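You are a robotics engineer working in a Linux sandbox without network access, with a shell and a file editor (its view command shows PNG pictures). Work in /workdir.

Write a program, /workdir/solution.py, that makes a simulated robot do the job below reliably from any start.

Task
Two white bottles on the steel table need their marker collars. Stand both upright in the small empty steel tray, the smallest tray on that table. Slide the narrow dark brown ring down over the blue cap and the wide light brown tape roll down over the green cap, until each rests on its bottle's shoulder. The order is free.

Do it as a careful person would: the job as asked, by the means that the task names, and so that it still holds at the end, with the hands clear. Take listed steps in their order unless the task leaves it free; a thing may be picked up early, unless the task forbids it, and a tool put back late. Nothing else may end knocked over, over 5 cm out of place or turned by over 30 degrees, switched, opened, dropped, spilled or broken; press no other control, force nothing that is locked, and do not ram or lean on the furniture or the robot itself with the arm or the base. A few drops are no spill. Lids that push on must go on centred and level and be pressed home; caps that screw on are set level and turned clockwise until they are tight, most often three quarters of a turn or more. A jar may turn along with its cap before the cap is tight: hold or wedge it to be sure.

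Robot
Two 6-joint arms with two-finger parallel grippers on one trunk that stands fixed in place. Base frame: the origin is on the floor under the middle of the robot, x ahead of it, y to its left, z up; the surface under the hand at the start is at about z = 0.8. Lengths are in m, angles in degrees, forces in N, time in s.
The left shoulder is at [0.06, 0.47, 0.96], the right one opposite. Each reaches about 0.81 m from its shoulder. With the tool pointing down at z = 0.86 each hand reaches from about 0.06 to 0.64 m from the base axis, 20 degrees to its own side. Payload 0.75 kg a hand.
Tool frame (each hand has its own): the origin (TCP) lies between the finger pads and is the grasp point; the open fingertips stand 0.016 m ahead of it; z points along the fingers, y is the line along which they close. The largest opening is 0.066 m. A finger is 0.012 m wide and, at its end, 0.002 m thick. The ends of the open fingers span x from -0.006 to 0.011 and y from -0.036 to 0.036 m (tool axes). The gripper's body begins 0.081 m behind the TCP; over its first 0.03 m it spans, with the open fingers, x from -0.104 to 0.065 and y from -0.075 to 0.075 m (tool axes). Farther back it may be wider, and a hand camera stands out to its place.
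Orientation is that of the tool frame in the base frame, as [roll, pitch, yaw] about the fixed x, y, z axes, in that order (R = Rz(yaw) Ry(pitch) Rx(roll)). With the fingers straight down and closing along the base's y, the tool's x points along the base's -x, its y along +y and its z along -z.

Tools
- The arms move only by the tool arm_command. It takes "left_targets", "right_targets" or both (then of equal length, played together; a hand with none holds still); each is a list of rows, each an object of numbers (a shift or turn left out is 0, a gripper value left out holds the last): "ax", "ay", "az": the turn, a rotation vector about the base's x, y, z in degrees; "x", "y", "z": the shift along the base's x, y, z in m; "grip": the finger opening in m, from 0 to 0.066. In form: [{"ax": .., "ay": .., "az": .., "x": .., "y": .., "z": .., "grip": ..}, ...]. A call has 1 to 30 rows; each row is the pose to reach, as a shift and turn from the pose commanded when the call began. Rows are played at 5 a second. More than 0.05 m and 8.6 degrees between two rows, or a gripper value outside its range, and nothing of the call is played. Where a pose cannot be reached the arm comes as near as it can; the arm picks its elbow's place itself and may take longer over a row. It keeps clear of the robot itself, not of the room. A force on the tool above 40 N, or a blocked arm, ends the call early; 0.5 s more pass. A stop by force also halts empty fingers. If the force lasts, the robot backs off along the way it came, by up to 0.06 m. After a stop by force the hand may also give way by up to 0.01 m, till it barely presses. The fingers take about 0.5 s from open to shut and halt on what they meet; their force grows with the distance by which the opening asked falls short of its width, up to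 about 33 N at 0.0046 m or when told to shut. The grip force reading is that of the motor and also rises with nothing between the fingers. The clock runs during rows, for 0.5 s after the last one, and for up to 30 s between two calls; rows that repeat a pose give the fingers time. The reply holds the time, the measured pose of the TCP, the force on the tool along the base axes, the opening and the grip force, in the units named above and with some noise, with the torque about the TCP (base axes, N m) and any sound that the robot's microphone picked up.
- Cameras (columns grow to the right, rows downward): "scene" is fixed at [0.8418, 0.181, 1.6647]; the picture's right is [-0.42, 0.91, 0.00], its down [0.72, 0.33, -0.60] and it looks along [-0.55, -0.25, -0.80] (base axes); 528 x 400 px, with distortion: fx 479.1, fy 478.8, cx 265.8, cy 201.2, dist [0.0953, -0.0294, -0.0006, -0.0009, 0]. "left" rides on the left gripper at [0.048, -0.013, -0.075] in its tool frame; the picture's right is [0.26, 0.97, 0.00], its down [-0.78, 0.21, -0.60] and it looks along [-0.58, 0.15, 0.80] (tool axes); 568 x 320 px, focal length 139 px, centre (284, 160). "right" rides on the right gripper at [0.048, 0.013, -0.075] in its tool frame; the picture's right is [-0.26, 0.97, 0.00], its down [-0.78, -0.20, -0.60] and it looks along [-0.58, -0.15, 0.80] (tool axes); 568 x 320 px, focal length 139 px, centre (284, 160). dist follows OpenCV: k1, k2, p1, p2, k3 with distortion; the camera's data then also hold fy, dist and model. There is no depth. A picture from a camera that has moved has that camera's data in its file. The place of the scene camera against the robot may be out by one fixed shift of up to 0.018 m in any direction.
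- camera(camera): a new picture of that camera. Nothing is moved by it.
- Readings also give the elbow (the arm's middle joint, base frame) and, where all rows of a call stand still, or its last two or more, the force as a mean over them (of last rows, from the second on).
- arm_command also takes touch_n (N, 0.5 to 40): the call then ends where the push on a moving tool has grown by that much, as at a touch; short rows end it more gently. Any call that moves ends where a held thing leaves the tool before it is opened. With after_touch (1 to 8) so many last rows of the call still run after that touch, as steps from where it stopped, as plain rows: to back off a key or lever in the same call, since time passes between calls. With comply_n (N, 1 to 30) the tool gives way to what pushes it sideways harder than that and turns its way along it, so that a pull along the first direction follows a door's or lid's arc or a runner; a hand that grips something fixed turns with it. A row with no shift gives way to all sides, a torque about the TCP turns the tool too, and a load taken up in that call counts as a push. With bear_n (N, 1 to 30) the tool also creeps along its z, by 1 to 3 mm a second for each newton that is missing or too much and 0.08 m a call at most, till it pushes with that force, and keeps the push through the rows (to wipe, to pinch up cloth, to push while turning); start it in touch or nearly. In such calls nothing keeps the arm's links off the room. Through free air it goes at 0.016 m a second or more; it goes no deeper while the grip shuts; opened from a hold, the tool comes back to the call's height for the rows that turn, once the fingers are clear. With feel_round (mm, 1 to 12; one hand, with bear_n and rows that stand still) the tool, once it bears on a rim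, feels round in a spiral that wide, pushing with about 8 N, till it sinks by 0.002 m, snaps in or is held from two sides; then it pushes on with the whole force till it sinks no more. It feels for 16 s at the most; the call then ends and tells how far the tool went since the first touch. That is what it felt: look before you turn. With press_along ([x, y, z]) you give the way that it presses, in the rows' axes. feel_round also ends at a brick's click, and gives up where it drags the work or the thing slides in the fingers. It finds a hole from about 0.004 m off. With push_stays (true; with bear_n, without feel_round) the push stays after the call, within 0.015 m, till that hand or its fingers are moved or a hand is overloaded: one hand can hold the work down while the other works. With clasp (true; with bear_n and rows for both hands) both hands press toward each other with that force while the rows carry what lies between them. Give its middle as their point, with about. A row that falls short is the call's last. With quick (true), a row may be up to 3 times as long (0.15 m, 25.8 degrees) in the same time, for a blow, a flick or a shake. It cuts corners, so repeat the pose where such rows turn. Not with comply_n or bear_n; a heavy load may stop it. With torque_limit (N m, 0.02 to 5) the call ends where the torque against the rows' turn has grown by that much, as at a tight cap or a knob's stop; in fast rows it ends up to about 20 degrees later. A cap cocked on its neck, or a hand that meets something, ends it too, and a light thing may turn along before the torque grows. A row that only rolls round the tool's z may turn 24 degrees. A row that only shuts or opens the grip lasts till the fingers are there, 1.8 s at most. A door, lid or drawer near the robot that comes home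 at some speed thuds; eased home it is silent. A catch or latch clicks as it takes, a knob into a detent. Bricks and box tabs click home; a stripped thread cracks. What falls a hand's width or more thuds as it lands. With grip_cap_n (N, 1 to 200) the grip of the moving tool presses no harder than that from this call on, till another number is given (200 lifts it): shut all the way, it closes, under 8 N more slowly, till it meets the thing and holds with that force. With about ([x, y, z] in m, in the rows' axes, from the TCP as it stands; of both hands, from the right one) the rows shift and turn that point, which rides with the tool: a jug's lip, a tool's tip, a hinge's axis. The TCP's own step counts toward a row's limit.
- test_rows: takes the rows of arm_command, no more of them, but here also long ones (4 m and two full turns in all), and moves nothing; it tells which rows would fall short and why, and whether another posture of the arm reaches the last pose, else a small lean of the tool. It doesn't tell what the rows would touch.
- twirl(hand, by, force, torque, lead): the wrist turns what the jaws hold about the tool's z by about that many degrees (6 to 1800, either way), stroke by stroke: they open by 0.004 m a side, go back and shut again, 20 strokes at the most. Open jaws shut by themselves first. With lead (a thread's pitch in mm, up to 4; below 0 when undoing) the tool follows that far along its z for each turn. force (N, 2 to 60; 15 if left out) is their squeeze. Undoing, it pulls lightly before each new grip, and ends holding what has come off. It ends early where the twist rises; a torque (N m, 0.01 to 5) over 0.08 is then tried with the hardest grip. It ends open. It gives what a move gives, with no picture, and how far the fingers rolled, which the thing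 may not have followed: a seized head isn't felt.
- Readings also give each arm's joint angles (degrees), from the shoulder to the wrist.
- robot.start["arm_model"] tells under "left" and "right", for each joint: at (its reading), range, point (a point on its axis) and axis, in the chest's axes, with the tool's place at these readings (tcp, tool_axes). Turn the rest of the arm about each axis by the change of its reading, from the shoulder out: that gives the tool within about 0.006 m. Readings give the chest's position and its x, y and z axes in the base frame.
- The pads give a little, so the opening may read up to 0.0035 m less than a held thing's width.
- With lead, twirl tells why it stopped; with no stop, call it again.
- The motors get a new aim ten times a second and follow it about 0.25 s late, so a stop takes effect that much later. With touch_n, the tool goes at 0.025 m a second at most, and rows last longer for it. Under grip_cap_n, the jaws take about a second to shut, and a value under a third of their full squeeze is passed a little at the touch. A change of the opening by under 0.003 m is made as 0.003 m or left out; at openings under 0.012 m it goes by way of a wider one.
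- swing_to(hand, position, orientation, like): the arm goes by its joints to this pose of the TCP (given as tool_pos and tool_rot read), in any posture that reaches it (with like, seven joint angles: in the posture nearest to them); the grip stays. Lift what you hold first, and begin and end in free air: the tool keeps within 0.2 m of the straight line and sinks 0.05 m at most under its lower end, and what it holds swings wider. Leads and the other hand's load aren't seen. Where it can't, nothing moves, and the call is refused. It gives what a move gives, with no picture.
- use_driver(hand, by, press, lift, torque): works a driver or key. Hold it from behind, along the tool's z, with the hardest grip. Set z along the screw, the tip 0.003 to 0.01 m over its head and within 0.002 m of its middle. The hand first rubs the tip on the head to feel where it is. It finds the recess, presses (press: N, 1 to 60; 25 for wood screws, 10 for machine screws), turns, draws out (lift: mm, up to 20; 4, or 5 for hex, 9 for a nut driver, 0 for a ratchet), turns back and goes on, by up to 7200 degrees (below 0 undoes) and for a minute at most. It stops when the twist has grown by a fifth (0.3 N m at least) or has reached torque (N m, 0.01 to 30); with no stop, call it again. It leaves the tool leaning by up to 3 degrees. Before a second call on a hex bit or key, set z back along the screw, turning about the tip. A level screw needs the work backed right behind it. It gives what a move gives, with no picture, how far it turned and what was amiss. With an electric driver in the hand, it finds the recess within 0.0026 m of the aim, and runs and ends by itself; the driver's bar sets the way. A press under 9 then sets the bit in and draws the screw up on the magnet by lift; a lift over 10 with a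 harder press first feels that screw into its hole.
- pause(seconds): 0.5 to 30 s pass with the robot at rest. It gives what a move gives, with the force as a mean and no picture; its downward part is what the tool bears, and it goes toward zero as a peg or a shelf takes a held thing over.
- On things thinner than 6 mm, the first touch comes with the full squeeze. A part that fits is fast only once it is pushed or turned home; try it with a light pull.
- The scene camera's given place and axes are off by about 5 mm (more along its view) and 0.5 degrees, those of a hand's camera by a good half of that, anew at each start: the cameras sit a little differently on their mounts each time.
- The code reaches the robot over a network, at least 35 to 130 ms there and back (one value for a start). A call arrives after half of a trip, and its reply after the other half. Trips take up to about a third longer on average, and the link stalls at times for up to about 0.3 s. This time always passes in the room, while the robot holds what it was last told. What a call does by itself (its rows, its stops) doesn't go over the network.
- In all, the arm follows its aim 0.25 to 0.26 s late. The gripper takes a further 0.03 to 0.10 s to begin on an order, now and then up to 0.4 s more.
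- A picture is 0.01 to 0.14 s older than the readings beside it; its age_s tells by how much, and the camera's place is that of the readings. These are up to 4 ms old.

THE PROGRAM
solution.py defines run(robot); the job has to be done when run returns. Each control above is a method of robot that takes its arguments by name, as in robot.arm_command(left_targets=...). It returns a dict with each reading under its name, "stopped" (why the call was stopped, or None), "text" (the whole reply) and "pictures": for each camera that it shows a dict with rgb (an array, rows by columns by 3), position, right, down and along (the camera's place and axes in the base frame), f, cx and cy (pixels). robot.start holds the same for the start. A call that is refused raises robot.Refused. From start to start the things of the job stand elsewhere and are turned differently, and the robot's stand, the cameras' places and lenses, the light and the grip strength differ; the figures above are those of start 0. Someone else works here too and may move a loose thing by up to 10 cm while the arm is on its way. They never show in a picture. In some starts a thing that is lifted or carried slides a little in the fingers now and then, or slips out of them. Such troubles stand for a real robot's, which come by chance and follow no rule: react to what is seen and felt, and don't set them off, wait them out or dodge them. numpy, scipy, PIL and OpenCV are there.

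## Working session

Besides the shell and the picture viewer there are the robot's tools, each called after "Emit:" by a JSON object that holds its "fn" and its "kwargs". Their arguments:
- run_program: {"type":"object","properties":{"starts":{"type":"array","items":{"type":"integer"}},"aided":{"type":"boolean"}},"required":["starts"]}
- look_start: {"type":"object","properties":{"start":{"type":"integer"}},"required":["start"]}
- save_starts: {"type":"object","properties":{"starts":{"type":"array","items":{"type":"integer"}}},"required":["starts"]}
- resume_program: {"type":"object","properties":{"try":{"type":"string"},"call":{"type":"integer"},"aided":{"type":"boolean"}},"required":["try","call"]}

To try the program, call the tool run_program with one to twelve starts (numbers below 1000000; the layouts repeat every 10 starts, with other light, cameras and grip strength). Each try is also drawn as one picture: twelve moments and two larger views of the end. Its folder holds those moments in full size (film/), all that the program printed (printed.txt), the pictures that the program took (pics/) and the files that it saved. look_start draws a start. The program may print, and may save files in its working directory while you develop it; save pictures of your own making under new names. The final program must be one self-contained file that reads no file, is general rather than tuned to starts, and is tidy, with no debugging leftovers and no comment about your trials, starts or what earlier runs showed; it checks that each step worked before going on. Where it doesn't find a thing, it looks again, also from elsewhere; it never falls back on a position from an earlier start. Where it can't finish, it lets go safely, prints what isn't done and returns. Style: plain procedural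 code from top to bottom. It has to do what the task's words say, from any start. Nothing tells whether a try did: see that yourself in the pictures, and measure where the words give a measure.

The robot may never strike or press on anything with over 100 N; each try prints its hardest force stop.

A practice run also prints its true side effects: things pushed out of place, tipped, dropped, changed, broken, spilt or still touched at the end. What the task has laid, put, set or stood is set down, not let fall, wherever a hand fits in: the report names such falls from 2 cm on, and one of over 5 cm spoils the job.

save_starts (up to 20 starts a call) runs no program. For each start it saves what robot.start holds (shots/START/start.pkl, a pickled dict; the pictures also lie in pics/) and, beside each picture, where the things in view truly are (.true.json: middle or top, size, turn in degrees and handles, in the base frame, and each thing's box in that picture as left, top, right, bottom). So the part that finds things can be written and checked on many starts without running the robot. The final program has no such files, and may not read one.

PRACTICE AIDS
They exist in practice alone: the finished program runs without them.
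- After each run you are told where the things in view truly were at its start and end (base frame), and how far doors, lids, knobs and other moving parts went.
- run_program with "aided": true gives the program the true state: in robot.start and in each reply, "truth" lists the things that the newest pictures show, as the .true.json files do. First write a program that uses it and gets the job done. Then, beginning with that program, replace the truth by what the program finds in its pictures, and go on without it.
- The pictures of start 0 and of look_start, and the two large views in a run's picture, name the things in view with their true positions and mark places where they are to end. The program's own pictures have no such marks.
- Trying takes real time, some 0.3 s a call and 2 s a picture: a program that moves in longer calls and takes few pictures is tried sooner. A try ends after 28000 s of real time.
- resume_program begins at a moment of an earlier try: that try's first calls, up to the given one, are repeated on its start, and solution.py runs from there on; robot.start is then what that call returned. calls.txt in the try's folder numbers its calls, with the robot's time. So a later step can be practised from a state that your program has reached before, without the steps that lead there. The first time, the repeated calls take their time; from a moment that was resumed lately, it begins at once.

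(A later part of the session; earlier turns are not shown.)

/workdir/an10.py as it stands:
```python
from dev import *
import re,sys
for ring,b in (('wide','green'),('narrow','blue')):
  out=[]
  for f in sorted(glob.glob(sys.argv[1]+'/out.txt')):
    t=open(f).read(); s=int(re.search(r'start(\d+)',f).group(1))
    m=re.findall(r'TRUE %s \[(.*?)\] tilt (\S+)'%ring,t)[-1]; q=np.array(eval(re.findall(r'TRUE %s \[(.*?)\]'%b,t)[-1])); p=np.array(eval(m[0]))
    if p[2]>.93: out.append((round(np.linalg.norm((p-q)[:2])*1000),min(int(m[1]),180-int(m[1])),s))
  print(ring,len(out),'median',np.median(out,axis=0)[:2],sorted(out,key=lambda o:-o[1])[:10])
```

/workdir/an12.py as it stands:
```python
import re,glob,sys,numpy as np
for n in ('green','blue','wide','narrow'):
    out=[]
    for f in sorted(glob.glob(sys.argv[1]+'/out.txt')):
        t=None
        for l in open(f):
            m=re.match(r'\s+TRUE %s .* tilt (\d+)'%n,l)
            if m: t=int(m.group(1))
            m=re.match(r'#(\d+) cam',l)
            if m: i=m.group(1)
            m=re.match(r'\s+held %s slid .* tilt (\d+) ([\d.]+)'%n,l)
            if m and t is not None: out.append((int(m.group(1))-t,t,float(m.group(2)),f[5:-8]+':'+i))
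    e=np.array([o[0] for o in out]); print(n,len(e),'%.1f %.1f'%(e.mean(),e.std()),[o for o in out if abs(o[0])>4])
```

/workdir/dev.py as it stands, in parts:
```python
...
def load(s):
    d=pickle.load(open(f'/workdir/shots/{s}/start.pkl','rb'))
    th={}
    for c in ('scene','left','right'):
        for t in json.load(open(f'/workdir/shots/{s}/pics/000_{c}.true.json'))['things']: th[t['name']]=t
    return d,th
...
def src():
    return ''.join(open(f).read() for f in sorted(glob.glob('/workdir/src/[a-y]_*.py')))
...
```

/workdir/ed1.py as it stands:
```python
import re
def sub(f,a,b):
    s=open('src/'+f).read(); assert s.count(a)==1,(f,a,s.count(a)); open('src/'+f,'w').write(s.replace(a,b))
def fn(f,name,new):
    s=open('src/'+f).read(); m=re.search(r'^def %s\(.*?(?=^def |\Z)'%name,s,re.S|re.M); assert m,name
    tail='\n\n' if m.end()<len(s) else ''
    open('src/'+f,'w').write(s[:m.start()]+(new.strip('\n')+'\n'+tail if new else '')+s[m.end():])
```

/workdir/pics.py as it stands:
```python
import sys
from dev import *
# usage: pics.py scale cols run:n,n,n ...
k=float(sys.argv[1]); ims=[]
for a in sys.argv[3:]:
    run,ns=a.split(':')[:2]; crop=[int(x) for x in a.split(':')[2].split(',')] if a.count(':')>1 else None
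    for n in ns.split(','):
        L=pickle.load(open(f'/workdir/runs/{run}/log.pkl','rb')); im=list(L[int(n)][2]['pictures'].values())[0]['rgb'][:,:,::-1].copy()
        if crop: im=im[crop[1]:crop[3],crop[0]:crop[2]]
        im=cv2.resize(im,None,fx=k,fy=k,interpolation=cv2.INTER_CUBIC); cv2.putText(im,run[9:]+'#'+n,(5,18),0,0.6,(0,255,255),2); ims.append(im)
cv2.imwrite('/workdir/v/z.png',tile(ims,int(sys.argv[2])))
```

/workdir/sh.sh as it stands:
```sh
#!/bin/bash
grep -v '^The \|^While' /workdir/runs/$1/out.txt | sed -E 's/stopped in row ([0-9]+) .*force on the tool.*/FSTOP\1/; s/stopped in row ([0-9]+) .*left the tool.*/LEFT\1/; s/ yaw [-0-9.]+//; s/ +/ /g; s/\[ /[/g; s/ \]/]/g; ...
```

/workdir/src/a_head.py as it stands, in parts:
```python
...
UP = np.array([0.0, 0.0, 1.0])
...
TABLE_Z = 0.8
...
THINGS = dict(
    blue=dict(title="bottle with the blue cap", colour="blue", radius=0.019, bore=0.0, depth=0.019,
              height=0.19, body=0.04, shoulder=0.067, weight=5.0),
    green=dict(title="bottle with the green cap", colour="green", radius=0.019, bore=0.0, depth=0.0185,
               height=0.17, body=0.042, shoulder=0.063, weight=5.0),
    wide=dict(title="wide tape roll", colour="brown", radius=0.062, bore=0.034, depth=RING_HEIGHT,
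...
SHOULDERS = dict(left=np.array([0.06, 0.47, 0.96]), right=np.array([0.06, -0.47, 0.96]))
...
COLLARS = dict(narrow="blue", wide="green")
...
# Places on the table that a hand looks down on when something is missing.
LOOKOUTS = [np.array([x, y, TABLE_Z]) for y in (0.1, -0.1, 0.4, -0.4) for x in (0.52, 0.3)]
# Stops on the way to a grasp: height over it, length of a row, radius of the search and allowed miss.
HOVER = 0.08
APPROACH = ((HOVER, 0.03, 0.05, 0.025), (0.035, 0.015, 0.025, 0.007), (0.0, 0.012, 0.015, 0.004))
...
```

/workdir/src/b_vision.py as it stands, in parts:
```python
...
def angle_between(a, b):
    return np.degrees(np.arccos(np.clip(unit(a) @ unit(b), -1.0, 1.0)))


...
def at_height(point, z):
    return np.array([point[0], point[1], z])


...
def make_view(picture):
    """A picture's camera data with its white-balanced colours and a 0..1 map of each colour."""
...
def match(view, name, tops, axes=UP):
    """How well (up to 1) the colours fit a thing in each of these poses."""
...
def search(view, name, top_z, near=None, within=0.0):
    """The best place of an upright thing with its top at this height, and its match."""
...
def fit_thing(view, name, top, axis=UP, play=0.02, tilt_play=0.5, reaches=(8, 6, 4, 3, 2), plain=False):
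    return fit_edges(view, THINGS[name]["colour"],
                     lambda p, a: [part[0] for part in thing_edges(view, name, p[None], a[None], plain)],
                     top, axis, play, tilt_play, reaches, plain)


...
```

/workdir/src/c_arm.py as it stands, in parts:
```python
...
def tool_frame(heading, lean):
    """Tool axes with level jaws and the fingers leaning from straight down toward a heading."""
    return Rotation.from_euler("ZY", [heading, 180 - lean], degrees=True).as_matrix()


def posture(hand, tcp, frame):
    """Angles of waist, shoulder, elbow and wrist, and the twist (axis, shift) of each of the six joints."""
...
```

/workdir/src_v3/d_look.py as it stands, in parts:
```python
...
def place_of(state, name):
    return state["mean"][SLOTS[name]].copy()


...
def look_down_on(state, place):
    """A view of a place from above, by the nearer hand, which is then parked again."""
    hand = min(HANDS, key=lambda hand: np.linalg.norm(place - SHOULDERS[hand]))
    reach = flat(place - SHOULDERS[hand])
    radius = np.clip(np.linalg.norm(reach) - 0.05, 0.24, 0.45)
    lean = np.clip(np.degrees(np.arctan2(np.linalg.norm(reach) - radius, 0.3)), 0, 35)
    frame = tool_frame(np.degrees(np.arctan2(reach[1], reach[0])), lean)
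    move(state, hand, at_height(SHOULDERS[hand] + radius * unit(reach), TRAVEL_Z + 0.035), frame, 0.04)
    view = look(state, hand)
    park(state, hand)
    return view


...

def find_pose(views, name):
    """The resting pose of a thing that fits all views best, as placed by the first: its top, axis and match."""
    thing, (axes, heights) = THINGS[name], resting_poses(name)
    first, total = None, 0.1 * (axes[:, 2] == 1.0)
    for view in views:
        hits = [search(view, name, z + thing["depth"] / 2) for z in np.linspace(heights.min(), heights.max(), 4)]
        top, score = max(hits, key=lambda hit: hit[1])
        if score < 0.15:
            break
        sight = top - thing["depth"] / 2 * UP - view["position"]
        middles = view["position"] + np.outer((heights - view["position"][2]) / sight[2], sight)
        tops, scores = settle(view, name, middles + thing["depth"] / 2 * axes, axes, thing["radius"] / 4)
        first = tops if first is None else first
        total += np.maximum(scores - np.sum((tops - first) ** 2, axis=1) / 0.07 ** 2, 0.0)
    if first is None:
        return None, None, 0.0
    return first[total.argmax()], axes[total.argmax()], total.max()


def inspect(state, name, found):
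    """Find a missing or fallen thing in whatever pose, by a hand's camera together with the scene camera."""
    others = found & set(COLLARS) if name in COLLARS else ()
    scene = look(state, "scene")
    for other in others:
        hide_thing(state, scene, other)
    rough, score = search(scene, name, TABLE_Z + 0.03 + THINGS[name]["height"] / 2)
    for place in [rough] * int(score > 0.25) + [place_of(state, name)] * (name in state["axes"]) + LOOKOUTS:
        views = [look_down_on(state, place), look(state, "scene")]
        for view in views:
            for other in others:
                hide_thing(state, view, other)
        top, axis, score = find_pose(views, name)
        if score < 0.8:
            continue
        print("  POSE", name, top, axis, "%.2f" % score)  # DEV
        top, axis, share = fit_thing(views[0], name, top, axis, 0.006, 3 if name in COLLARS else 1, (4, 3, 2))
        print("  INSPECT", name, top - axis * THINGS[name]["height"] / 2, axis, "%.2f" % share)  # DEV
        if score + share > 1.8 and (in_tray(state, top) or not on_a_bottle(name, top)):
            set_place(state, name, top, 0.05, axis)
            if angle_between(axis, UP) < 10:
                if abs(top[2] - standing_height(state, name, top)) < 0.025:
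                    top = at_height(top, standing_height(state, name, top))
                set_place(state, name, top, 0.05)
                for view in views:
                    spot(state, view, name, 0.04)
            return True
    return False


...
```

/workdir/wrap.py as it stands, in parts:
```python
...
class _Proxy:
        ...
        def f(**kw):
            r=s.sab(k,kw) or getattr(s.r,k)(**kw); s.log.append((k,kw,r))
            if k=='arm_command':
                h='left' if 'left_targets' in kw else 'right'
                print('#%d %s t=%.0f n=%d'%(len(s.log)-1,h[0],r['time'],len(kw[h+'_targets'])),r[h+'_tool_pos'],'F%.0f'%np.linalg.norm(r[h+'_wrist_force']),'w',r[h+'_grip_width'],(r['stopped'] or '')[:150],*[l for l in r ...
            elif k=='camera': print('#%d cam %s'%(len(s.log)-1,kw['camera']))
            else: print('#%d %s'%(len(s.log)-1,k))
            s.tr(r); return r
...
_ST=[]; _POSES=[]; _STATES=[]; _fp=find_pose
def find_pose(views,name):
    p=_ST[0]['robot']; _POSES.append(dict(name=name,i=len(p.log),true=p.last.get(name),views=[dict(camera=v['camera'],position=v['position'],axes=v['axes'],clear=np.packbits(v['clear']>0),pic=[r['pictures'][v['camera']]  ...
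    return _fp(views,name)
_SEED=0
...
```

```bash
cd /workdir && python3 an12.py 'runs/018*'; python3 an10.py 'runs/01[678]*'; ./sh.sh 018_start63 | awk '/PLAN green/{p=1} /PLAN blue/{p=0} /PLAN wide/{p=1} p' | grep -v '^#[0-9]* [lr] t=[0-9]* n=[0-9]* \[[^]]*\] F[0-9]* w [.0-9]* $' | cut -c1-250 | head -48
```

```text
green 37 0.2 1.3 []
blue 39 0.1 1.5 []
wide 55 0.6 1.0 []
narrow 48 -0.0 0.5 []
wide 36 median [2.  1.5] [(10, 11, 51), (10, 11, 63), (7, 8, 42), (6, 7, 49), (7, 7, 52), (6, 6, 39), (6, 6, 64), (4, 5, 21), (5, 5, 60), (4, 4, 50)]
narrow 35 median [2. 2.] [(7, 8, 41), (6, 7, 52), (6, 6, 50), (5, 6, 56), (4, 5, 26), (4, 5, 42), (5, 5, 43), (4, 5, 45), (4, 4, 47), (4, 4, 59)]
PLAN green right 0 40 1.2 None
#7 r t=9 n=2 [.399 -.273 1.045] F8 w .066  |#8 spot right green [.462 -.264 .969] .98 .97 3
#9 r t=11 n=5 [.435 -.270 .992] F9 w .066  |#10 spot right green [.461 -.263 .97] .98 1.00 4
#11 r t=12 n=4 [.460 -.263 .969] F12 w .066  |#12 spot right green [.461 -.264 .97] .98 .93 5
#13 r t=13 n=2 [.459 -.267 .962] F7 w .066  |#14 spot right green [.462 -.264 .97] .98 .97 5
#16 r t=16 n=5 [.460 -.266 1.026] F16 w .037  TRUE green [.467 -.262 .948] tilt 1 |#17 held green slid [1. 3. -1.] 2 [.461 -.262 1.035] tilt 2 .77
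#18 r t=22 n=22 [.482 -.005 1.022] F31 w .037  TRUE green [.481 .0 .943] tilt 3 |#19 held green slid [1. -. -1.] 0 [.479 -.002 1.03] tilt 2 .73 |#20 tray scene [.529 .058] 78.0 .67
#21 r t=24 n=5 [.482 -.007 .976] F5 w .037  TRUE green [.483 -.003 .897] tilt 1
#22 r t=25 n=3 [.483 -.005 .969] F11 w .037  TRUE green [.484 .0 .89] tilt 1 |#23 held green slid [-. -1. 1.] 1 [.481 -.001 .977] tilt 2 .77
#25 r t=28 n=6 [.455 -.035 1.019] F22 w .066  TRUE green [.482 -.001 .889] tilt 0 |#26 spot right green [.478 . .976] .98 .97 4
#28 r t=33 n=12 [.253 -.467 1.131] F10 w .066  |#29 spot scene blue [.314 .377 .99] .98 .97 1 spot scene green [.481 .005 .974] .98 1.00 1 spot scene wide [.259 -.054 .848] .96 .97 2 spot scene narrow [.273 .172 .848] .91 .86 1 tray scene [.528 .055]
ROUND ['blue' 'green' 'narrow' 'tray' 'wide'] ['blue' 'wide']
PLAN wide right 1 40 11.0 None
#52 r t=66 n=6 [.311 -.107 .926] F7 w .062  |#53 spot right wide [.262 -.061 .85] .95 .87 2
#54 r t=68 n=4 [.314 -.084 .876] F15 w .062  |#55 spot right wide [.26 -.061 .849] .82 .74 1
#56 r t=69 n=4 [.310 -.062 .839] F14 w .062  |#57 spot right wide [.261 -.06 .849] .57 .70 0
#58 r t=70 n=2 [.313 -.059 .842] F16 w .062  |#59 spot right wide [.261 -.059 .848] .56 .69 0
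#60 r t=72 n=1 [.312 -.057 .843] F12 w .029  TRUE wide [.263 -.062 .824] tilt 0
#61 r t=75 n=12 [.312 -.053 1.056] F12 w .029  TRUE wide [.265 -.059 1.034] tilt 2 |#62 held wide slid [7. 2. -4.] 3 [.261 -.063 1.059] tilt 3 .46
#63 r t=78 n=9 [.447 .034 1.054] F30 w .028  TRUE wide [.412 .066 1.034] tilt 4 |#64 held wide slid [-. . 1.] 3 [.406 .064 1.058] tilt 6 .47 spot right green [.481 -.002 .975] .98 .95 1
#65 r t=80 n=7 [.523 -.033 1.058] F27 w .028  TRUE wide [.493 .004 1.033] tilt 19
#66 r t=81 n=3 [.522 -.03 1.038] F30 w .028  TRUE wide [.492 .007 1.013] tilt 19
#67 r t=83 n=5 [.521 -.031 .997] F7 w .027  TRUE wide [.488 .005 .976] tilt 11 |#68 held wide slid [. . 2.] 8 [.479 . .999] tilt 12 .58
#69 r t=84 n=4 [.521 -.033 .974] F8 w .027  TRUE green [.494 .011 .889] tilt 0 TRUE wide [.488 .003 .954] tilt 11 |#70 held wide slid [-. -. .] 1 [.48 -.001 .977] tilt 12 .58
#72 r t=89 n=6 [.497 -.061 1.030] F22 w .036  |#73 spot right wide [.482 -.002 .977] .80 .73 12
#75 r t=93 n=12 [.252 -.466 1.131] F12 w .065  |#76 spot scene wide [.482 -.001 .978] .96 .86 6 spot scene blue [.5 .134 .994] .98 .99 1 spot scene narrow [.272 .165 .848] .92 .88 0 tray scene [.528 .051] 79.0 .50
ROUND ['blue' 'green' 'narrow' 'tray' 'wide'] ['narrow']
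PLAN narrow left -1 30 1.4 None
#78 l t=99 n=6 [.307 .199 .924] F7 w .039  |#79 spot left narrow [.274 .162 .846] .76 .85 1
#80 l t=100 n=4 [.312 .181 .878] F9 w .039  TRUE narrow [.302 .111 .824] tilt 0 |#81 TRUE narrow [.303 .108 .824] tilt 0 spot left narrow [.278 .171 .848] .40 .11 0
TROUBLE narrow it is no longer where it was
#82 l t=102 n=3 [.310 .200 .926] F10 w .039  TRUE narrow [.307 .101 .824] tilt 0
#84 l t=107 n=15 [.254 .466 1.132] F15 w .066  |#85 spot scene wide [.482 -.002 .978] .97 .86 7 spot scene blue [.5 .134 .994] .98 1.00 0 tray scene [.527 .05] 78.0 .50 |#86
#87 l t=110 n=10 [.284 .144 1.111] F18 w .066  |#88
#89 l t=113 n=10 [.257 .463 1.131] F8 w .066  |#90 POSE narrow [.928 .469 .984] [.433 .25 .866] .82 INSPECT narrow [.917 .465 .964] [.439 .243 .865] .10
#91 l t=118 n=10 [.242 .204 1.109] F14 w .066  |#92
#93 l t=121 n=10 [.252 .467 1.131] F14 w .066  |#94
#95 l t=127 n=9 [.413 .181 1.108] F17 w .066  |#96
#97 l t=130 n=10 [.256 .467 1.134] F14 w .066  |#98 POSE narrow [.82 .537 1.01] [. . 1.] 1.02 INSPECT narrow [.822 .536 .989] [. -.017 1.] .18
#99 l t=135 n=10 [.275 .138 1.110] F17 w .066  |#100
#101 l t=138 n=10 [.255 .466 1.133] F6 w .066  |#102
#103 r t=144 n=9 [.411 -.189 1.107] F16 w .065  |#104
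#105 r t=147 n=10 [.250 -.463 1.132] F13 w .065  |#106 POSE narrow [.297 .09 .85] [. . 1.] 3.10 INSPECT narrow [.297 .093 .825] [.007 .067 .998] .63 spot right narrow [.297 .106 .837] .86 .58 3 spot scene narrow [.303 .1 .848] .93 .79 0
ROUND ['blue' 'green' 'narrow' 'tray' 'wide'] ['narrow']
PLAN narrow left -1 30 1.4 None
#108 l t=155 n=5 [.343 .133 .921] F7 w .039  |#109 spot left narrow [.305 .098 .845] .88 .85 1
#110 l t=157 n=4 [.340 .113 .879] F7 w .039  |#111 spot left narrow [.302 .099 .846] .84 .88 1
#112 l t=158 n=4 [.342 .099 .840] F15 w .039  |#113 spot left narrow [.302 .099 .847] .82 .82 1
```

```bash
cd /workdir && ./sh.sh 018_start59 | awk '/PLAN wide/{p++} p==1' | grep -v '^#[0-9]* [lr] t=[0-9]* n=[0-9]* \[[^]]*\] F[0-9]* w [.0-9]* $' | cut -c1-250 | head -48
```

```text
PLAN wide right 1 35 8.6 None
#67 r t=77 n=5 [.246 -.088 .925] F8 w .062  |#68 spot right wide [.272 -.031 .843] .97 .82 1
#69 r t=79 n=4 [.268 -.084 .873] F8 w .062  |#70 spot right wide [.275 -.031 .846] .94 .67 1
#71 r t=80 n=4 [.284 -.078 .838] F15 w .062  |#72 spot right wide [.276 -.032 .847] .78 .64 0
#73 r t=82 n=1 [.286 -.077 .839] F11 w .028  TRUE wide [.273 -.029 .824] tilt 0
#74 r t=85 n=12 [.283 -.073 1.052] F13 w .028  TRUE wide [.273 -.03 1.036] tilt 0 |#75 held wide slid [5. 1. -4.] 2 [.268 -.03 1.061] tilt 2 .48
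#76 r t=87 n=9 [.426 .017 1.055] F31 w .028  TRUE wide [.396 .054 1.031] tilt 15 |#77 held wide slid [3. 1. 6.] 17 [.389 .045 1.053] tilt 17 .62 spot right green [.465 -.019 .976] .98 .99 2
#78 r t=89 n=2 [.427 .019 1.065] F33 w .028  TRUE wide [.397 .054 1.04] tilt 14 |#79 held wide slid [. -. .] 0 [.39 .046 1.062] tilt 16 .63 spot right green [.463 -.02 .975] .98 1.00 2
#80 r t=90 n=2 [.427 .019 1.063] F22 w .028  TRUE wide [.397 .054 1.038] tilt 14 |#81 held wide slid [. . -.] 0 [.389 .046 1.06] tilt 16 .61 spot right green [.462 -.02 .975] .98 1.00 2
#82 r t=91 n=2 [.427 .019 1.066] F28 w .028  TRUE wide [.397 .054 1.041] tilt 14 |#83 held wide slid [. . .] 0 [.389 .046 1.063] tilt 16 .61 spot right green [.462 -.02 .975] .98 1.00 2
TROUBLE wide it could not be lined up with the cap
#85 r t=96 n=12 [.442 -.221 1.066] F22 w .028  TRUE wide [.397 -.204 1.042] tilt 1 |#86 held wide slid [. . -.] 0 [.394 -.21 1.066] tilt 2 .61 |#87 tray scene [.509 .052] 87.0 .65
#88 r t=101 n=21 [.443 -.222 .860] F7 w .028  TRUE wide [.395 -.204 .836] tilt 1
#89 r t=102 n=3 [.446 -.222 .848] F10 w .027  TRUE wide [.398 -.202 .824] tilt 0 |#90 held wide slid [-1. -. .] 1 [.395 -.209 .848] tilt 2 .61
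#92 r t=105 n=6 [.441 -.233 .904] F9 w .037  |#93 spot right wide [.396 -.209 .848] .97 .66 2
#96 r t=111 n=12 [.254 -.459 1.133] F13 w .065  |#97 spot scene blue [.472 .128 .994] .98 .97 1 spot scene green [.462 -.02 .974] .98 .99 1 spot scene narrow [.25 .232 .848] .94 .69 0 tray scene [.506 .052] 87.0 .65 |#98
#99 r t=114 n=7 [.357 -.237 1.109] F17 w .065  |#100
#101 r t=116 n=7 [.253 -.456 1.133] F14 w .065  |#102 POSE wide [.397 -.205 .85] [. . 1.] 3.47 INSPECT wide [.397 -.206 .825] [-.035 -.012 .999] .99 spot right wide [.396 -.207 .849] .97 1.00 2 spot scene wide [.395 -.207 .848] .98 .99 1
ROUND ['blue' 'green' 'narrow' 'tray' 'wide'] ['wide' 'narrow']
```

```bash
cd /workdir && python3 pics.py 1.2 3 018_start63:88,92,96,100,104,106; ./sh.sh 017_start51 | awk '/PLAN wide/{p++} /PLAN narrow/{p=0} p' | grep -E 'PLAN|held|TRUE' | tail -8 | cut -c1-250;  ./sh.sh 018_start55 | awk '/TROUBLE/{p++} /PLAN narrow/{p=0} p' | cut -c1-200
```

```text
#96 l t=116 n=1 [.240 .119 .845] F6 w .029  TRUE wide [.273 .089 .824] tilt 0
#97 l t=119 n=12 [.240 .121 1.057] F11 w .026  TRUE wide [.27 .083 1.035] tilt 10 |#98 held wide slid [4. -2. -4.] 9 [.276 .086 1.06] tilt 9 .69
#99 l t=123 n=16 [.545 .111 1.052] F31 w .025  TRUE wide [.575 .143 1.038] tilt 6 |#100 held wide slid [1. . -2.] 7 [.575 .143 1.064] tilt 8 .67 spot left green [.515 .07 .973] .98 .97 1
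#101 l t=124 n=2 [.552 .110 1.053] F29 w .025  TRUE wide [.581 .142 1.037] tilt 7 |#102 held wide slid [. -. -.] 0 [.581 .142 1.063] tilt 9 .66 spot left green [.514 .068 .973] .98 .98 1
#103 l t=127 n=7 [.484 .036 1.050] F31 w .025  TRUE wide [.513 .066 1.035] tilt 7
#104 l t=128 n=3 [.486 .036 1.031] F31 w .025  TRUE wide [.514 .066 1.016] tilt 7
#105 l t=130 n=5 [.484 .039 .986] F10 w .025  TRUE wide [.514 .069 .97] tilt 10 |#106 held wide slid [1. 1. 1.] 4 [.512 .071 .995] tilt 12 .62
#107 l t=131 n=3 [.486 .037 .970] F9 w .025  TRUE green [.524 .061 .889] tilt 0 TRUE wide [.515 .066 .955] tilt 11 |#108 held wide slid [-. . .] 1 [.514 .068 .979] tilt 13 .65
TROUBLE narrow it is no longer where it was
#78 l t=97 n=3 [.332 .095 .933] F16 w .038 
#79 l t=98 n=5 [.326 .096 1.082] F8 w .038 
#80 l t=102 n=17 [.251 .46 1.131] F11 w .065  |#81 spot scene wide [.464 -.134 .978] .97 .93 0 spot scene blue [.465 .006 .994] .98 .83 0 tray scene [.501 -.067] 91.0 .75 |#82
#83 l t=106 n=10 [.280 .137 1.111] F15 w .065  |#84
#85 l t=109 n=10 [.249 .457 1.132] F7 w .065  |#86 POSE narrow [.816 .412 1.01] [. . 1.] .83 INSPECT narrow [.814 .416 .99] [-.004 -.001 1.] .13
#87 l t=115 n=11 [.258 .085 1.109] F19 w .065  |#88
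#89 l t=118 n=11 [.251 .459 1.132] F6 w .065  |#90 POSE narrow [.797 .283 1.01] [. . 1.] .89 INSPECT narrow [.799 .282 .99] [-.005 -.01 1.] .13
#91 l t=123 n=8 [.406 .184 1.108] F15 w .065  |#92
#93 l t=126 n=9 [.257 .460 1.133] F11 w .065  |#94 POSE narrow [.797 .522 1.01] [. . 1.] 1.02 INSPECT narrow [.796 .524 .988] [.013 -.007 1.] .19
#95 l t=131 n=10 [.267 .141 1.107] F16 w .065  |#96
#97 l t=134 n=10 [.252 .454 1.134] F8 w .065  |#98 POSE narrow [.792 .39 1.01] [. . 1.] .86 INSPECT narrow [.791 .39 .984] [.012 .004 1.] .11
#99 r t=140 n=8 [.408 -.198 1.105] F15 w .065  |#100
#101 r t=142 n=9 [.245 -.458 1.132] F12 w .065  |#102 POSE narrow [.307 .09 .85] [. . 1.] 3.32 INSPECT narrow [.307 .095 .823] [.011 .011 1.] .78 spot right narrow [.307 .097 .846] .93 .78 1 spot scen
ROUND ['blue' 'green' 'narrow' 'tray' 'wide'] ['narrow']
```

View /workdir/v/z.png

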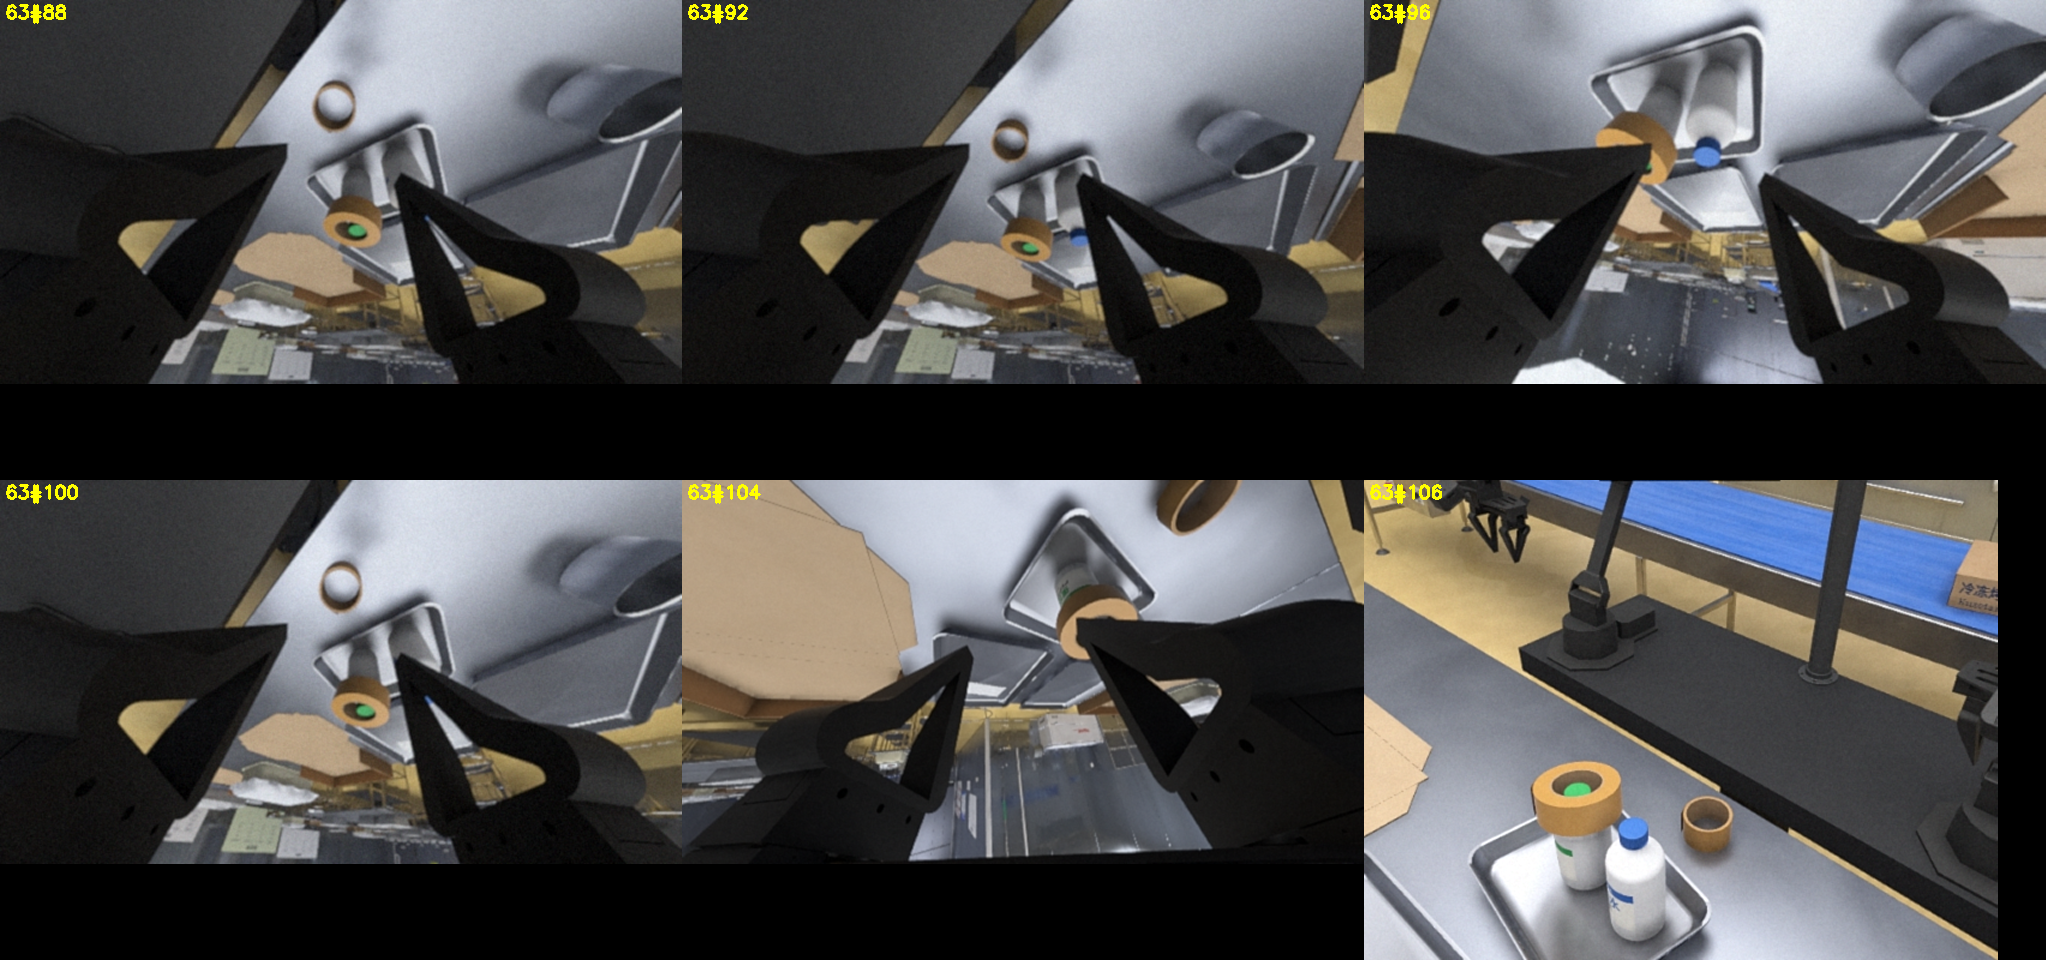

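```bash
cd /workdir && export OMP_NUM_THREADS=1 OPENBLAS_NUM_THREADS=1 && cat > e.py <<'E'
from ed1 import *
sub('d_look.py','def find_pose(views, name):','def find_pose(views, name, near, within):')
sub('d_look.py','''    for view in views:
        hits = [search(view, name, z + thing["depth"] / 2) for z in np.linspace(heights.min(), heights.max(), 4)]
        top, score = max(hits, key=lambda hit: hit[1])
''','''    levels = np.linspace(heights.min(), heights.max(), 4) + thing["depth"] / 2
    for view in views:
        top, score = max((search(view, name, z, near, within) for z in levels), key=lambda hit: hit[1])
''')
sub('d_look.py','''    for place in [rough] * int(score > 0.25) + [place_of(state, name)] * (name in state["axes"]) + LOOKOUTS:
''','''    likely = [rough] * int(score > 0.25) + [place_of(state, name)] * (name in state["axes"])
    for place, within in [(place, 0.14) for place in likely] + [(place, 0.3) for place in LOOKOUTS]:
''')
sub('d_look.py','find_pose(views, name)\n','find_pose(views, name, place, within)\n')
E
python3 e.py; sed -i 's/^def find_pose(views,name):/def find_pose(views,name,*a):/; s/return _fp(views,name)/return _fp(views,name,*a)/' wrap.py
cat > t_pose.py <<'E'
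from dev import *
import sys
from multiprocessing import Pool
exec(src()); np.set_printoptions(precision=3)
X=[dict(x,run=f[5:-10]) for f in sorted(glob.glob(sys.argv[1]+'/poses.pkl')) for x in pickle.load(open(f,'rb'))]
X=[x for p,x in zip([None]+X,X) if not(p and p['run']==x['run'] and p['name']==x['name'] and np.abs(p['true']-x['true']).max()<.002)]
def one(x):
    V=[]
    for w in x['views']:
        v=make_view(w['pic']); v.update(position=w['position'],axes=w['axes'],clear=np.unpackbits(w['clear'])[:v['light'].size].reshape(v['light'].shape).astype(np.float32)); V.append(v)
    n=x['name']; rough,rs=search(V[1],n,TABLE_Z+.03+THINGS[n]['height']/2)
    if rs<.25: return '%s %s no rough'%(x['run'],n)
    top,axis,sc=find_pose(V,n,rough,.14)
    if top is None: return '%s %s none'%(x['run'],n)
    top,axis,sh=fit_thing(V[0],n,top,axis,.006,3 if n in COLLARS else 1,(4,3,2))
    return '%s:%d %s rough %.2f hand %.2f sc %.2f sh %.2f err %s tilt %.0f/%.0f'%(x['run'],x['i'],n,rs,match(V[0],n,top[None],axis)[0],sc,sh,np.round((top-axis*THINGS[n]['height']/2-x['true'][:3])*1000),angle_between(axis,UP),x['true'][3]*1000)
print('\n'.join(Pool(2).map(one,X,1)))
E
python3 t_pose.py 'runs/01[5-8]*' | sed 's/_start/_/; s/  */ /g; s/\b0\././g'
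```

```text
015_30:47 blue rough .98 hand .98 sc 4.44 sh .97 err [ 4. 5. -.] tilt 0/0
015_30:82 wide rough .95 hand .97 sc 3.40 sh .99 err [ 5. -2. 2.] tilt 3/0
015_30:102 wide rough .60 hand .98 sc 3.01 sh 1.00 err [4. 5. 2.] tilt 32/32
015_31:47 blue rough .57 hand .81 sc 1.68 sh .64 err [-10. -10. -1.] tilt 90/90
015_31:96 wide rough .92 hand .94 sc 3.32 sh .94 err [-4. 8. -1.] tilt 1/0
015_31:142 narrow rough .81 hand .73 sc 3.10 sh .58 err [ 2. 1. -4.] tilt 0/180
015_32:26 green rough .87 hand .97 sc 3.55 sh .93 err [-. -4. 1.] tilt 91/90
015_32:124 wide rough .68 hand .65 sc 2.05 sh .56 err [ 7. 3. -3.] tilt 86/85
015_32:191 narrow rough .92 hand .75 sc 3.33 sh .37 err [ 8. 2. -4.] tilt 1/0
015_32:228 wide rough .60 hand .69 sc 2.13 sh .54 err [ 5. 2. -3.] tilt 85/85
015_33:26 green rough .81 hand .98 sc 4.01 sh .97 err [ 4. -5. 4.] tilt 89/90
015_33:103 wide rough .84 hand .89 sc 3.15 sh .97 err [ -1. -15. -1.] tilt 15/163
015_34:47 blue rough .45 hand .74 sc 1.41 sh .53 err [ 6. 14. 9.] tilt 83/90
015_34:102 blue rough .91 hand .74 sc 3.54 sh .49 err [10. -. -2.] tilt 90/90
015_34:107 wide rough .92 hand .96 sc 3.33 sh .96 err [-6. -2. 3.] tilt 3/180
015_34:112 narrow rough .90 hand .69 sc 3.30 sh .41 err [-6. 2. 1.] tilt 1/0
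015_34:144 blue rough .91 hand .73 sc 3.60 sh .50 err [ 5. 9. -1.] tilt 90/90
015_35:26 green rough .98 hand .98 sc 4.44 sh 1.00 err [-1. -6. -1.] tilt 0/0
015_35:113 narrow rough .57 hand .76 sc 2.35 sh .64 err [ 6. -4. -8.] tilt 18/18
015_36:47 blue rough .98 hand .98 sc 4.05 sh .99 err [-6. -5. 3.] tilt 0/0
015_36:114 narrow rough .41 hand .65 sc .96 sh .23 err [-273. -737. 153.] tilt 88/140
015_37:26 green rough .98 hand .98 sc 4.12 sh 1.00 err [ . -. -2.] tilt 0/3
015_37:83 wide rough .87 hand .95 sc 3.14 sh .99 err [-3. -1. 3.] tilt 2/0
015_37:102 wide rough .83 hand .94 sc 3.12 sh .99 err [-. . 3.] tilt 3/0
015_37:121 wide rough .82 hand .97 sc 3.17 sh .99 err [1. . 2.] tilt 2/0
015_37:143 narrow rough .79 hand .80 sc 2.86 sh .73 err [15. 7. 3.] tilt 90/90
015_37:184 blue rough .98 hand .98 sc 4.06 sh .97 err [ 4. 3. -2.] tilt 0/1
015_37:189 narrow rough .79 hand .81 sc 2.85 sh .74 err [15. 8. 3.] tilt 89/90
015_37:195 blue rough .98 hand .98 sc 4.04 sh .97 err [ 4. 3. -2.] tilt 0/1
015_37:200 narrow rough .78 hand .79 sc 2.85 sh .74 err [15. 9. 3.] tilt 89/90
015_37:206 blue rough .98 hand .98 sc 4.05 sh .80 err [ 4. 4. -2.] tilt 0/1
015_37:211 narrow rough .79 hand .80 sc 2.87 sh .74 err [15. 8. 3.] tilt 90/90
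015_37:217 blue rough .98 hand .98 sc 4.00 sh .82 err [ 4. 3. -1.] tilt 0/1
016_21:109 narrow rough .89 hand .66 sc 3.22 sh .33 err [ 6. -. 3.] tilt 1/0
016_28:26 green rough .98 hand .98 sc 4.42 sh .89 err [-. -5. -1.] tilt 0/0
016_38:26 green rough .98 hand .64 sc 3.88 sh .96 err [ 3. -6. -.] tilt 0/0
016_38:46 green rough .98 hand .94 sc 4.09 sh .98 err [ 2. -6. 1.] tilt 0/0
016_38:64 green rough .98 hand .71 sc 3.87 sh .93 err [ . -7. 2.] tilt 0/0
016_38:150 wide rough .91 hand .96 sc 3.23 sh 1.00 err [ 2. -3. 5.] tilt 3/0
016_39:63 wide rough .87 hand .95 sc 3.20 sh .96 err [-4. -3. 3.] tilt 2/0
016_40:24 green rough .98 hand .98 sc 4.43 sh .99 err [ 2. -7. -1.] tilt 0/0
016_40:86 wide rough .98 hand .78 sc 3.29 sh .91 err [-. 2. 2.] tilt 3/0
016_41:24 green rough .98 hand .98 sc 4.55 sh 1.00 err [-2. 1. -5.] tilt 0/0
016_41:42 green rough .98 hand .98 sc 4.53 sh 1.00 err [-2. 1. -4.] tilt 0/0
016_41:103 blue rough .98 hand .97 sc 3.95 sh .98 err [-. -6. -.] tilt 0/0
016_43:45 blue rough .98 hand .67 sc 3.65 sh .98 err [ 14. -17. 12.] tilt 15/0
016_43:80 wide rough .85 hand .96 sc 3.24 sh 1.00 err [-2. -4. .] tilt 3/0
017_44:86 wide rough .94 hand .95 sc 3.38 sh .97 err [-2. . -.] tilt 2/1
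017_45:26 green rough .98 hand .98 sc 4.42 sh 1.00 err [ . 4. -2.] tilt 0/0
017_49:68 wide rough .88 hand .86 sc 3.23 sh .97 err [2. . 1.] tilt 3/0
017_51:24 green rough .98 hand .98 sc 4.25 sh 1.00 err [1. 1. .] tilt 0/0
017_52:50 blue rough .98 hand .98 sc 4.26 sh 1.00 err [2. 2. 2.] tilt 0/0
018_55:87 narrow rough .82 hand .57 sc 3.23 sh .29 err [-3. -2. .] tilt 1/0
018_59:45 blue rough .98 hand .98 sc 4.45 sh .93 err [ -4. -12. -1.] tilt 0/0
018_59:103 wide rough .98 hand .97 sc 3.47 sh .99 err [-1. -4. 1.] tilt 2/0
018_59:122 wide rough .98 hand .97 sc 3.47 sh .99 err [-2. -5. 1.] tilt 2/0
018_60:68 wide rough .91 hand .98 sc 3.33 sh 1.00 err [-3. 4. 1.] tilt 3/0
018_62:24 green rough .98 hand .98 sc 4.44 sh 1.00 err [ 4. -1. -1.] tilt 0/0
018_62:42 green rough .98 hand .98 sc 4.46 sh 1.00 err [ 2. -2. -1.] tilt 0/0
018_63:91 narrow rough .91 hand .55 sc 3.19 sh .31 err [ 3. -9. -8.] tilt 2/0
018_64:26 green rough .98 hand .98 sc 4.25 sh 1.00 err [-4. 13. 3.] tilt 0/0
018_67:87 narrow rough .88 hand .73 sc 3.25 sh .64 err [ 2. . -1.] tilt 0/0
```

```bash
cd /workdir && export OMP_NUM_THREADS=1 OPENBLAS_NUM_THREADS=1 && python3 - <<'E' > t_pose2.py
s=open('t_pose.py').read()
i=s.index("    n=x['name']; rough"); j=s.index("print('\\n'.join")
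print(s[:i]+'''    n=x['name']; top,axis,sc=find_pose(V[1:],n,None,0)
    if top is None: return x['run']+' none'
    e=(top-axis*THINGS[n]['height']/2-x['true'][:3])*1000
    return '%s:%d %s sc %.2f err %s tilt %.0f/%.0f'%(x['run'],x['i'],n,sc,np.round(e),angle_between(axis,UP),x['true'][3]*1000) if np.linalg.norm(e)>25 or sc<1.3 else 'ok'
'''+s[j:])
E
python3 t_pose2.py 'runs/01[5-8]*' | sed 's/_start/_/; s/  */ /g; s/\b0\././g' | sort | uniq -c; grep -A3 POSE runs/016_start43/out.txt | head -5;  python3 pics.py 1.2 3 016_start43:42 016_start38:23,61
```

```text
      1 015_30:82 wide sc 1.73 err [16. 10. 22.] tilt 0/0
      1 015_31:47 blue sc 1.05 err [-4. 61. -7.] tilt 98/90
      1 015_32:124 wide sc 1.29 err [24. 25. 29.] tilt 90/85
      1 015_32:228 wide sc 1.27 err [24. 27. 29.] tilt 90/85
      1 015_32:26 green sc 1.84 err [21. 28. 24.] tilt 75/90
      1 015_33:103 wide sc 1.60 err [ 14. -20. 20.] tilt 15/163
      1 015_34:47 blue sc 1.16 err [ 29. -103. 54.] tilt 45/90
      1 015_35:113 narrow sc 1.05 err [ -5. 24. -21.] tilt 90/18
      1 015_36:114 narrow sc .71 err [-140. -564. 161.] tilt 60/140
      1 015_37:83 wide sc 1.47 err [11. 24. 22.] tilt 0/0
      1 016_40:86 wide sc 1.78 err [27. -2. 22.] tilt 0/0
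      1 017_49:68 wide sc 1.68 err [ 5. -31. 22.] tilt 0/0
     50 ok
  POSE blue [0.321 0.366 0.992] [0. 0. 1.] 3.64
  INSPECT blue [0.322 0.365 0.896] [-0.002 -0.     1.   ] 0.95
  spot left blue [0.322 0.365 0.989] 0.87 0.98 1
  spot scene blue [0.315 0.37  0.99 ] 0.98 0.97 0
--
```

View /workdir/v/z.png

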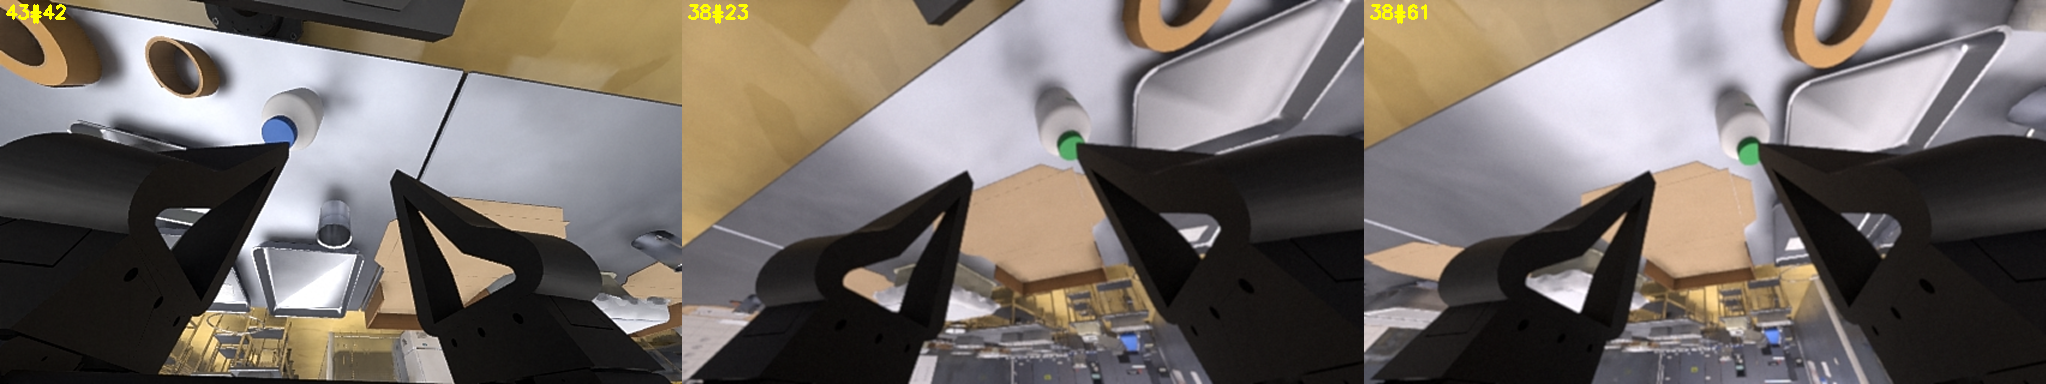

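```bash
cd /workdir && export OMP_NUM_THREADS=1 OPENBLAS_NUM_THREADS=1 && cat > e.py <<'E'
from ed1 import *
sub('d_look.py','def find_pose(views, name, near, within):','def find_pose(views, name, near=None, within=0.0):')
sub('d_look.py','''    rough, score = search(scene, name, TABLE_Z + 0.03 + THINGS[name]["height"] / 2)
    likely = [rough] * int(score > 0.25) +''','''    rough, _, score = find_pose([scene], name)
    likely = [rough] * int(score > 0.6) +''')
sub('d_look.py','''    lean = np.clip(np.degrees(np.arctan2(np.linalg.norm(reach) - radius, 0.3)), 0, 35)''','''    lean = np.clip(np.degrees(np.arctan2(np.linalg.norm(reach) - radius, LOOKOUT_Z - place[2])), 0, 40)''')
sub('d_look.py','TRAVEL_Z + 0.035','LOOKOUT_Z')
sub('a_head.py','''for x in (0.52, 0.3)]
''','''for x in (0.52, 0.3)]
LOOKOUT_Z = 1.11
''')
E
python3 e.py; python3 - <<'E' > t_pose2.py
s=open('t_pose.py').read().replace('exec(src())','''exec(src().replace("axes[total.argmax()], total.max()","axes[total.argmax()], (total[axes[:,2]==1].max()-.1,total[axes[:,2]<.98].max())"))''')
i=s.index("    n=x['name']; rough"); j=s.index("print('\\n'.join")
print(s[:i]+'''    n=x['name']; top,axis,sc=find_pose(V,n,x['true'][:3],.2)
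    if top is None: return x['run']+' none'
    return '%s/%d:%.2f'%(n[0],x['true'][3]*1000,sc[0]-sc[1])
'''+s[j:])
E
python3 t_pose2.py 'runs/01[5-8]*' | sort | tr '\n' ' '
python3 - <<'E'
from dev import *
exec(src())
for r in (.25,.3,.4,.5,.55,.6,.7,.8):
  for z in (.8,.99):
    radius=np.clip(r-.05,.24,.45); lean=np.clip(np.degrees(np.arctan2(r-radius,1.11-z)),0,40); F=tool_frame(0,lean); t=at_height(SHOULDERS['left']+[radius,0,0],1.11)
    print(r,z,round(lean),posture('left',t,F)[0],round(np.linalg.norm(t-.2*F[:,2]-SHOULDERS['left']),3))
E
```

```text
015_start36 none b/0:-0.11 b/0:0.34 b/0:0.45 b/0:0.47 b/0:0.50 b/0:0.55 b/1:0.21 b/1:0.24 b/1:0.25 b/1:0.25 b/90:-1.02 b/90:-1.40 b/90:-3.14 b/90:-3.31 g/0:0.38 g/0:0.38 g/0:0.41 g/0:0.46 g/0:0.48 g/0:0.50 g/0:0.51 g/0:0.54 g/0:0.56 g/0:0.60 g/0:0.60 g/0:0.63 g/0:0.63 g/3:0.28 g/90:-3.15 g/90:-3.45 n/0:0.21 n/0:0.24 n/0:0.25 n/0:0.26 n/0:0.30 n/0:0.41 n/180:0.25 n/18:-0.27 n/90:-0.63 n/90:-0.66 n/90:-0.67 n/90:-0.69 w/0:0.14 w/0:0.22 w/0:0.22 w/0:0.27 w/0:0.33 w/0:0.34 w/0:0.35 w/0:0.35 w/0:0.36 w/0:0.36 w/0:0.39 w/0:0.47 w/0:0.48 w/163:-0.31 w/180:0.19 w/1:0.21 w/32:-0.64 w/85:-0.35 w/85:-0.57 0.25 0.8 2 [   0.  -101.7   92.1   97.8] 0.421
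0.25 0.99 5 [   0.  -103.6   93.7   95.2] 0.415
0.3 0.8 9 [   0.  -104.7   94.8   90.7] 0.41
0.3 0.99 23 [   0.  -113.5  103.1   77.7] 0.377
0.4 0.8 9 [  0.  -86.   78.   88.9] 0.471
0.4 0.99 23 [  0.  -94.8  89.1  73.1] 0.432
0.5 0.8 9 [  0.  -65.7  52.4  94.1] 0.544
0.5 0.99 23 [  0.  -75.7  68.4  74.7] 0.501
0.55 0.8 18 [  0.  -72.4  63.1  81.5] 0.517
0.55 0.99 40 [  0.  -85.9  86.2  49.9] 0.443
0.6 0.8 26 [  0.  -77.8  71.9  70.1] 0.491
0.6 0.99 40 [  0.  -86.   86.4  49.6] 0.442
0.7 0.8 39 [  0.  -85.4  85.3  51.2] 0.446
0.7 0.99 40 [  0.  -86.   86.4  49.6] 0.442
0.8 0.8 40 [  0.  -86.   86.4  49.6] 0.442
0.8 0.99 40 [  0.  -86.   86.4  49.6] 0.442
```

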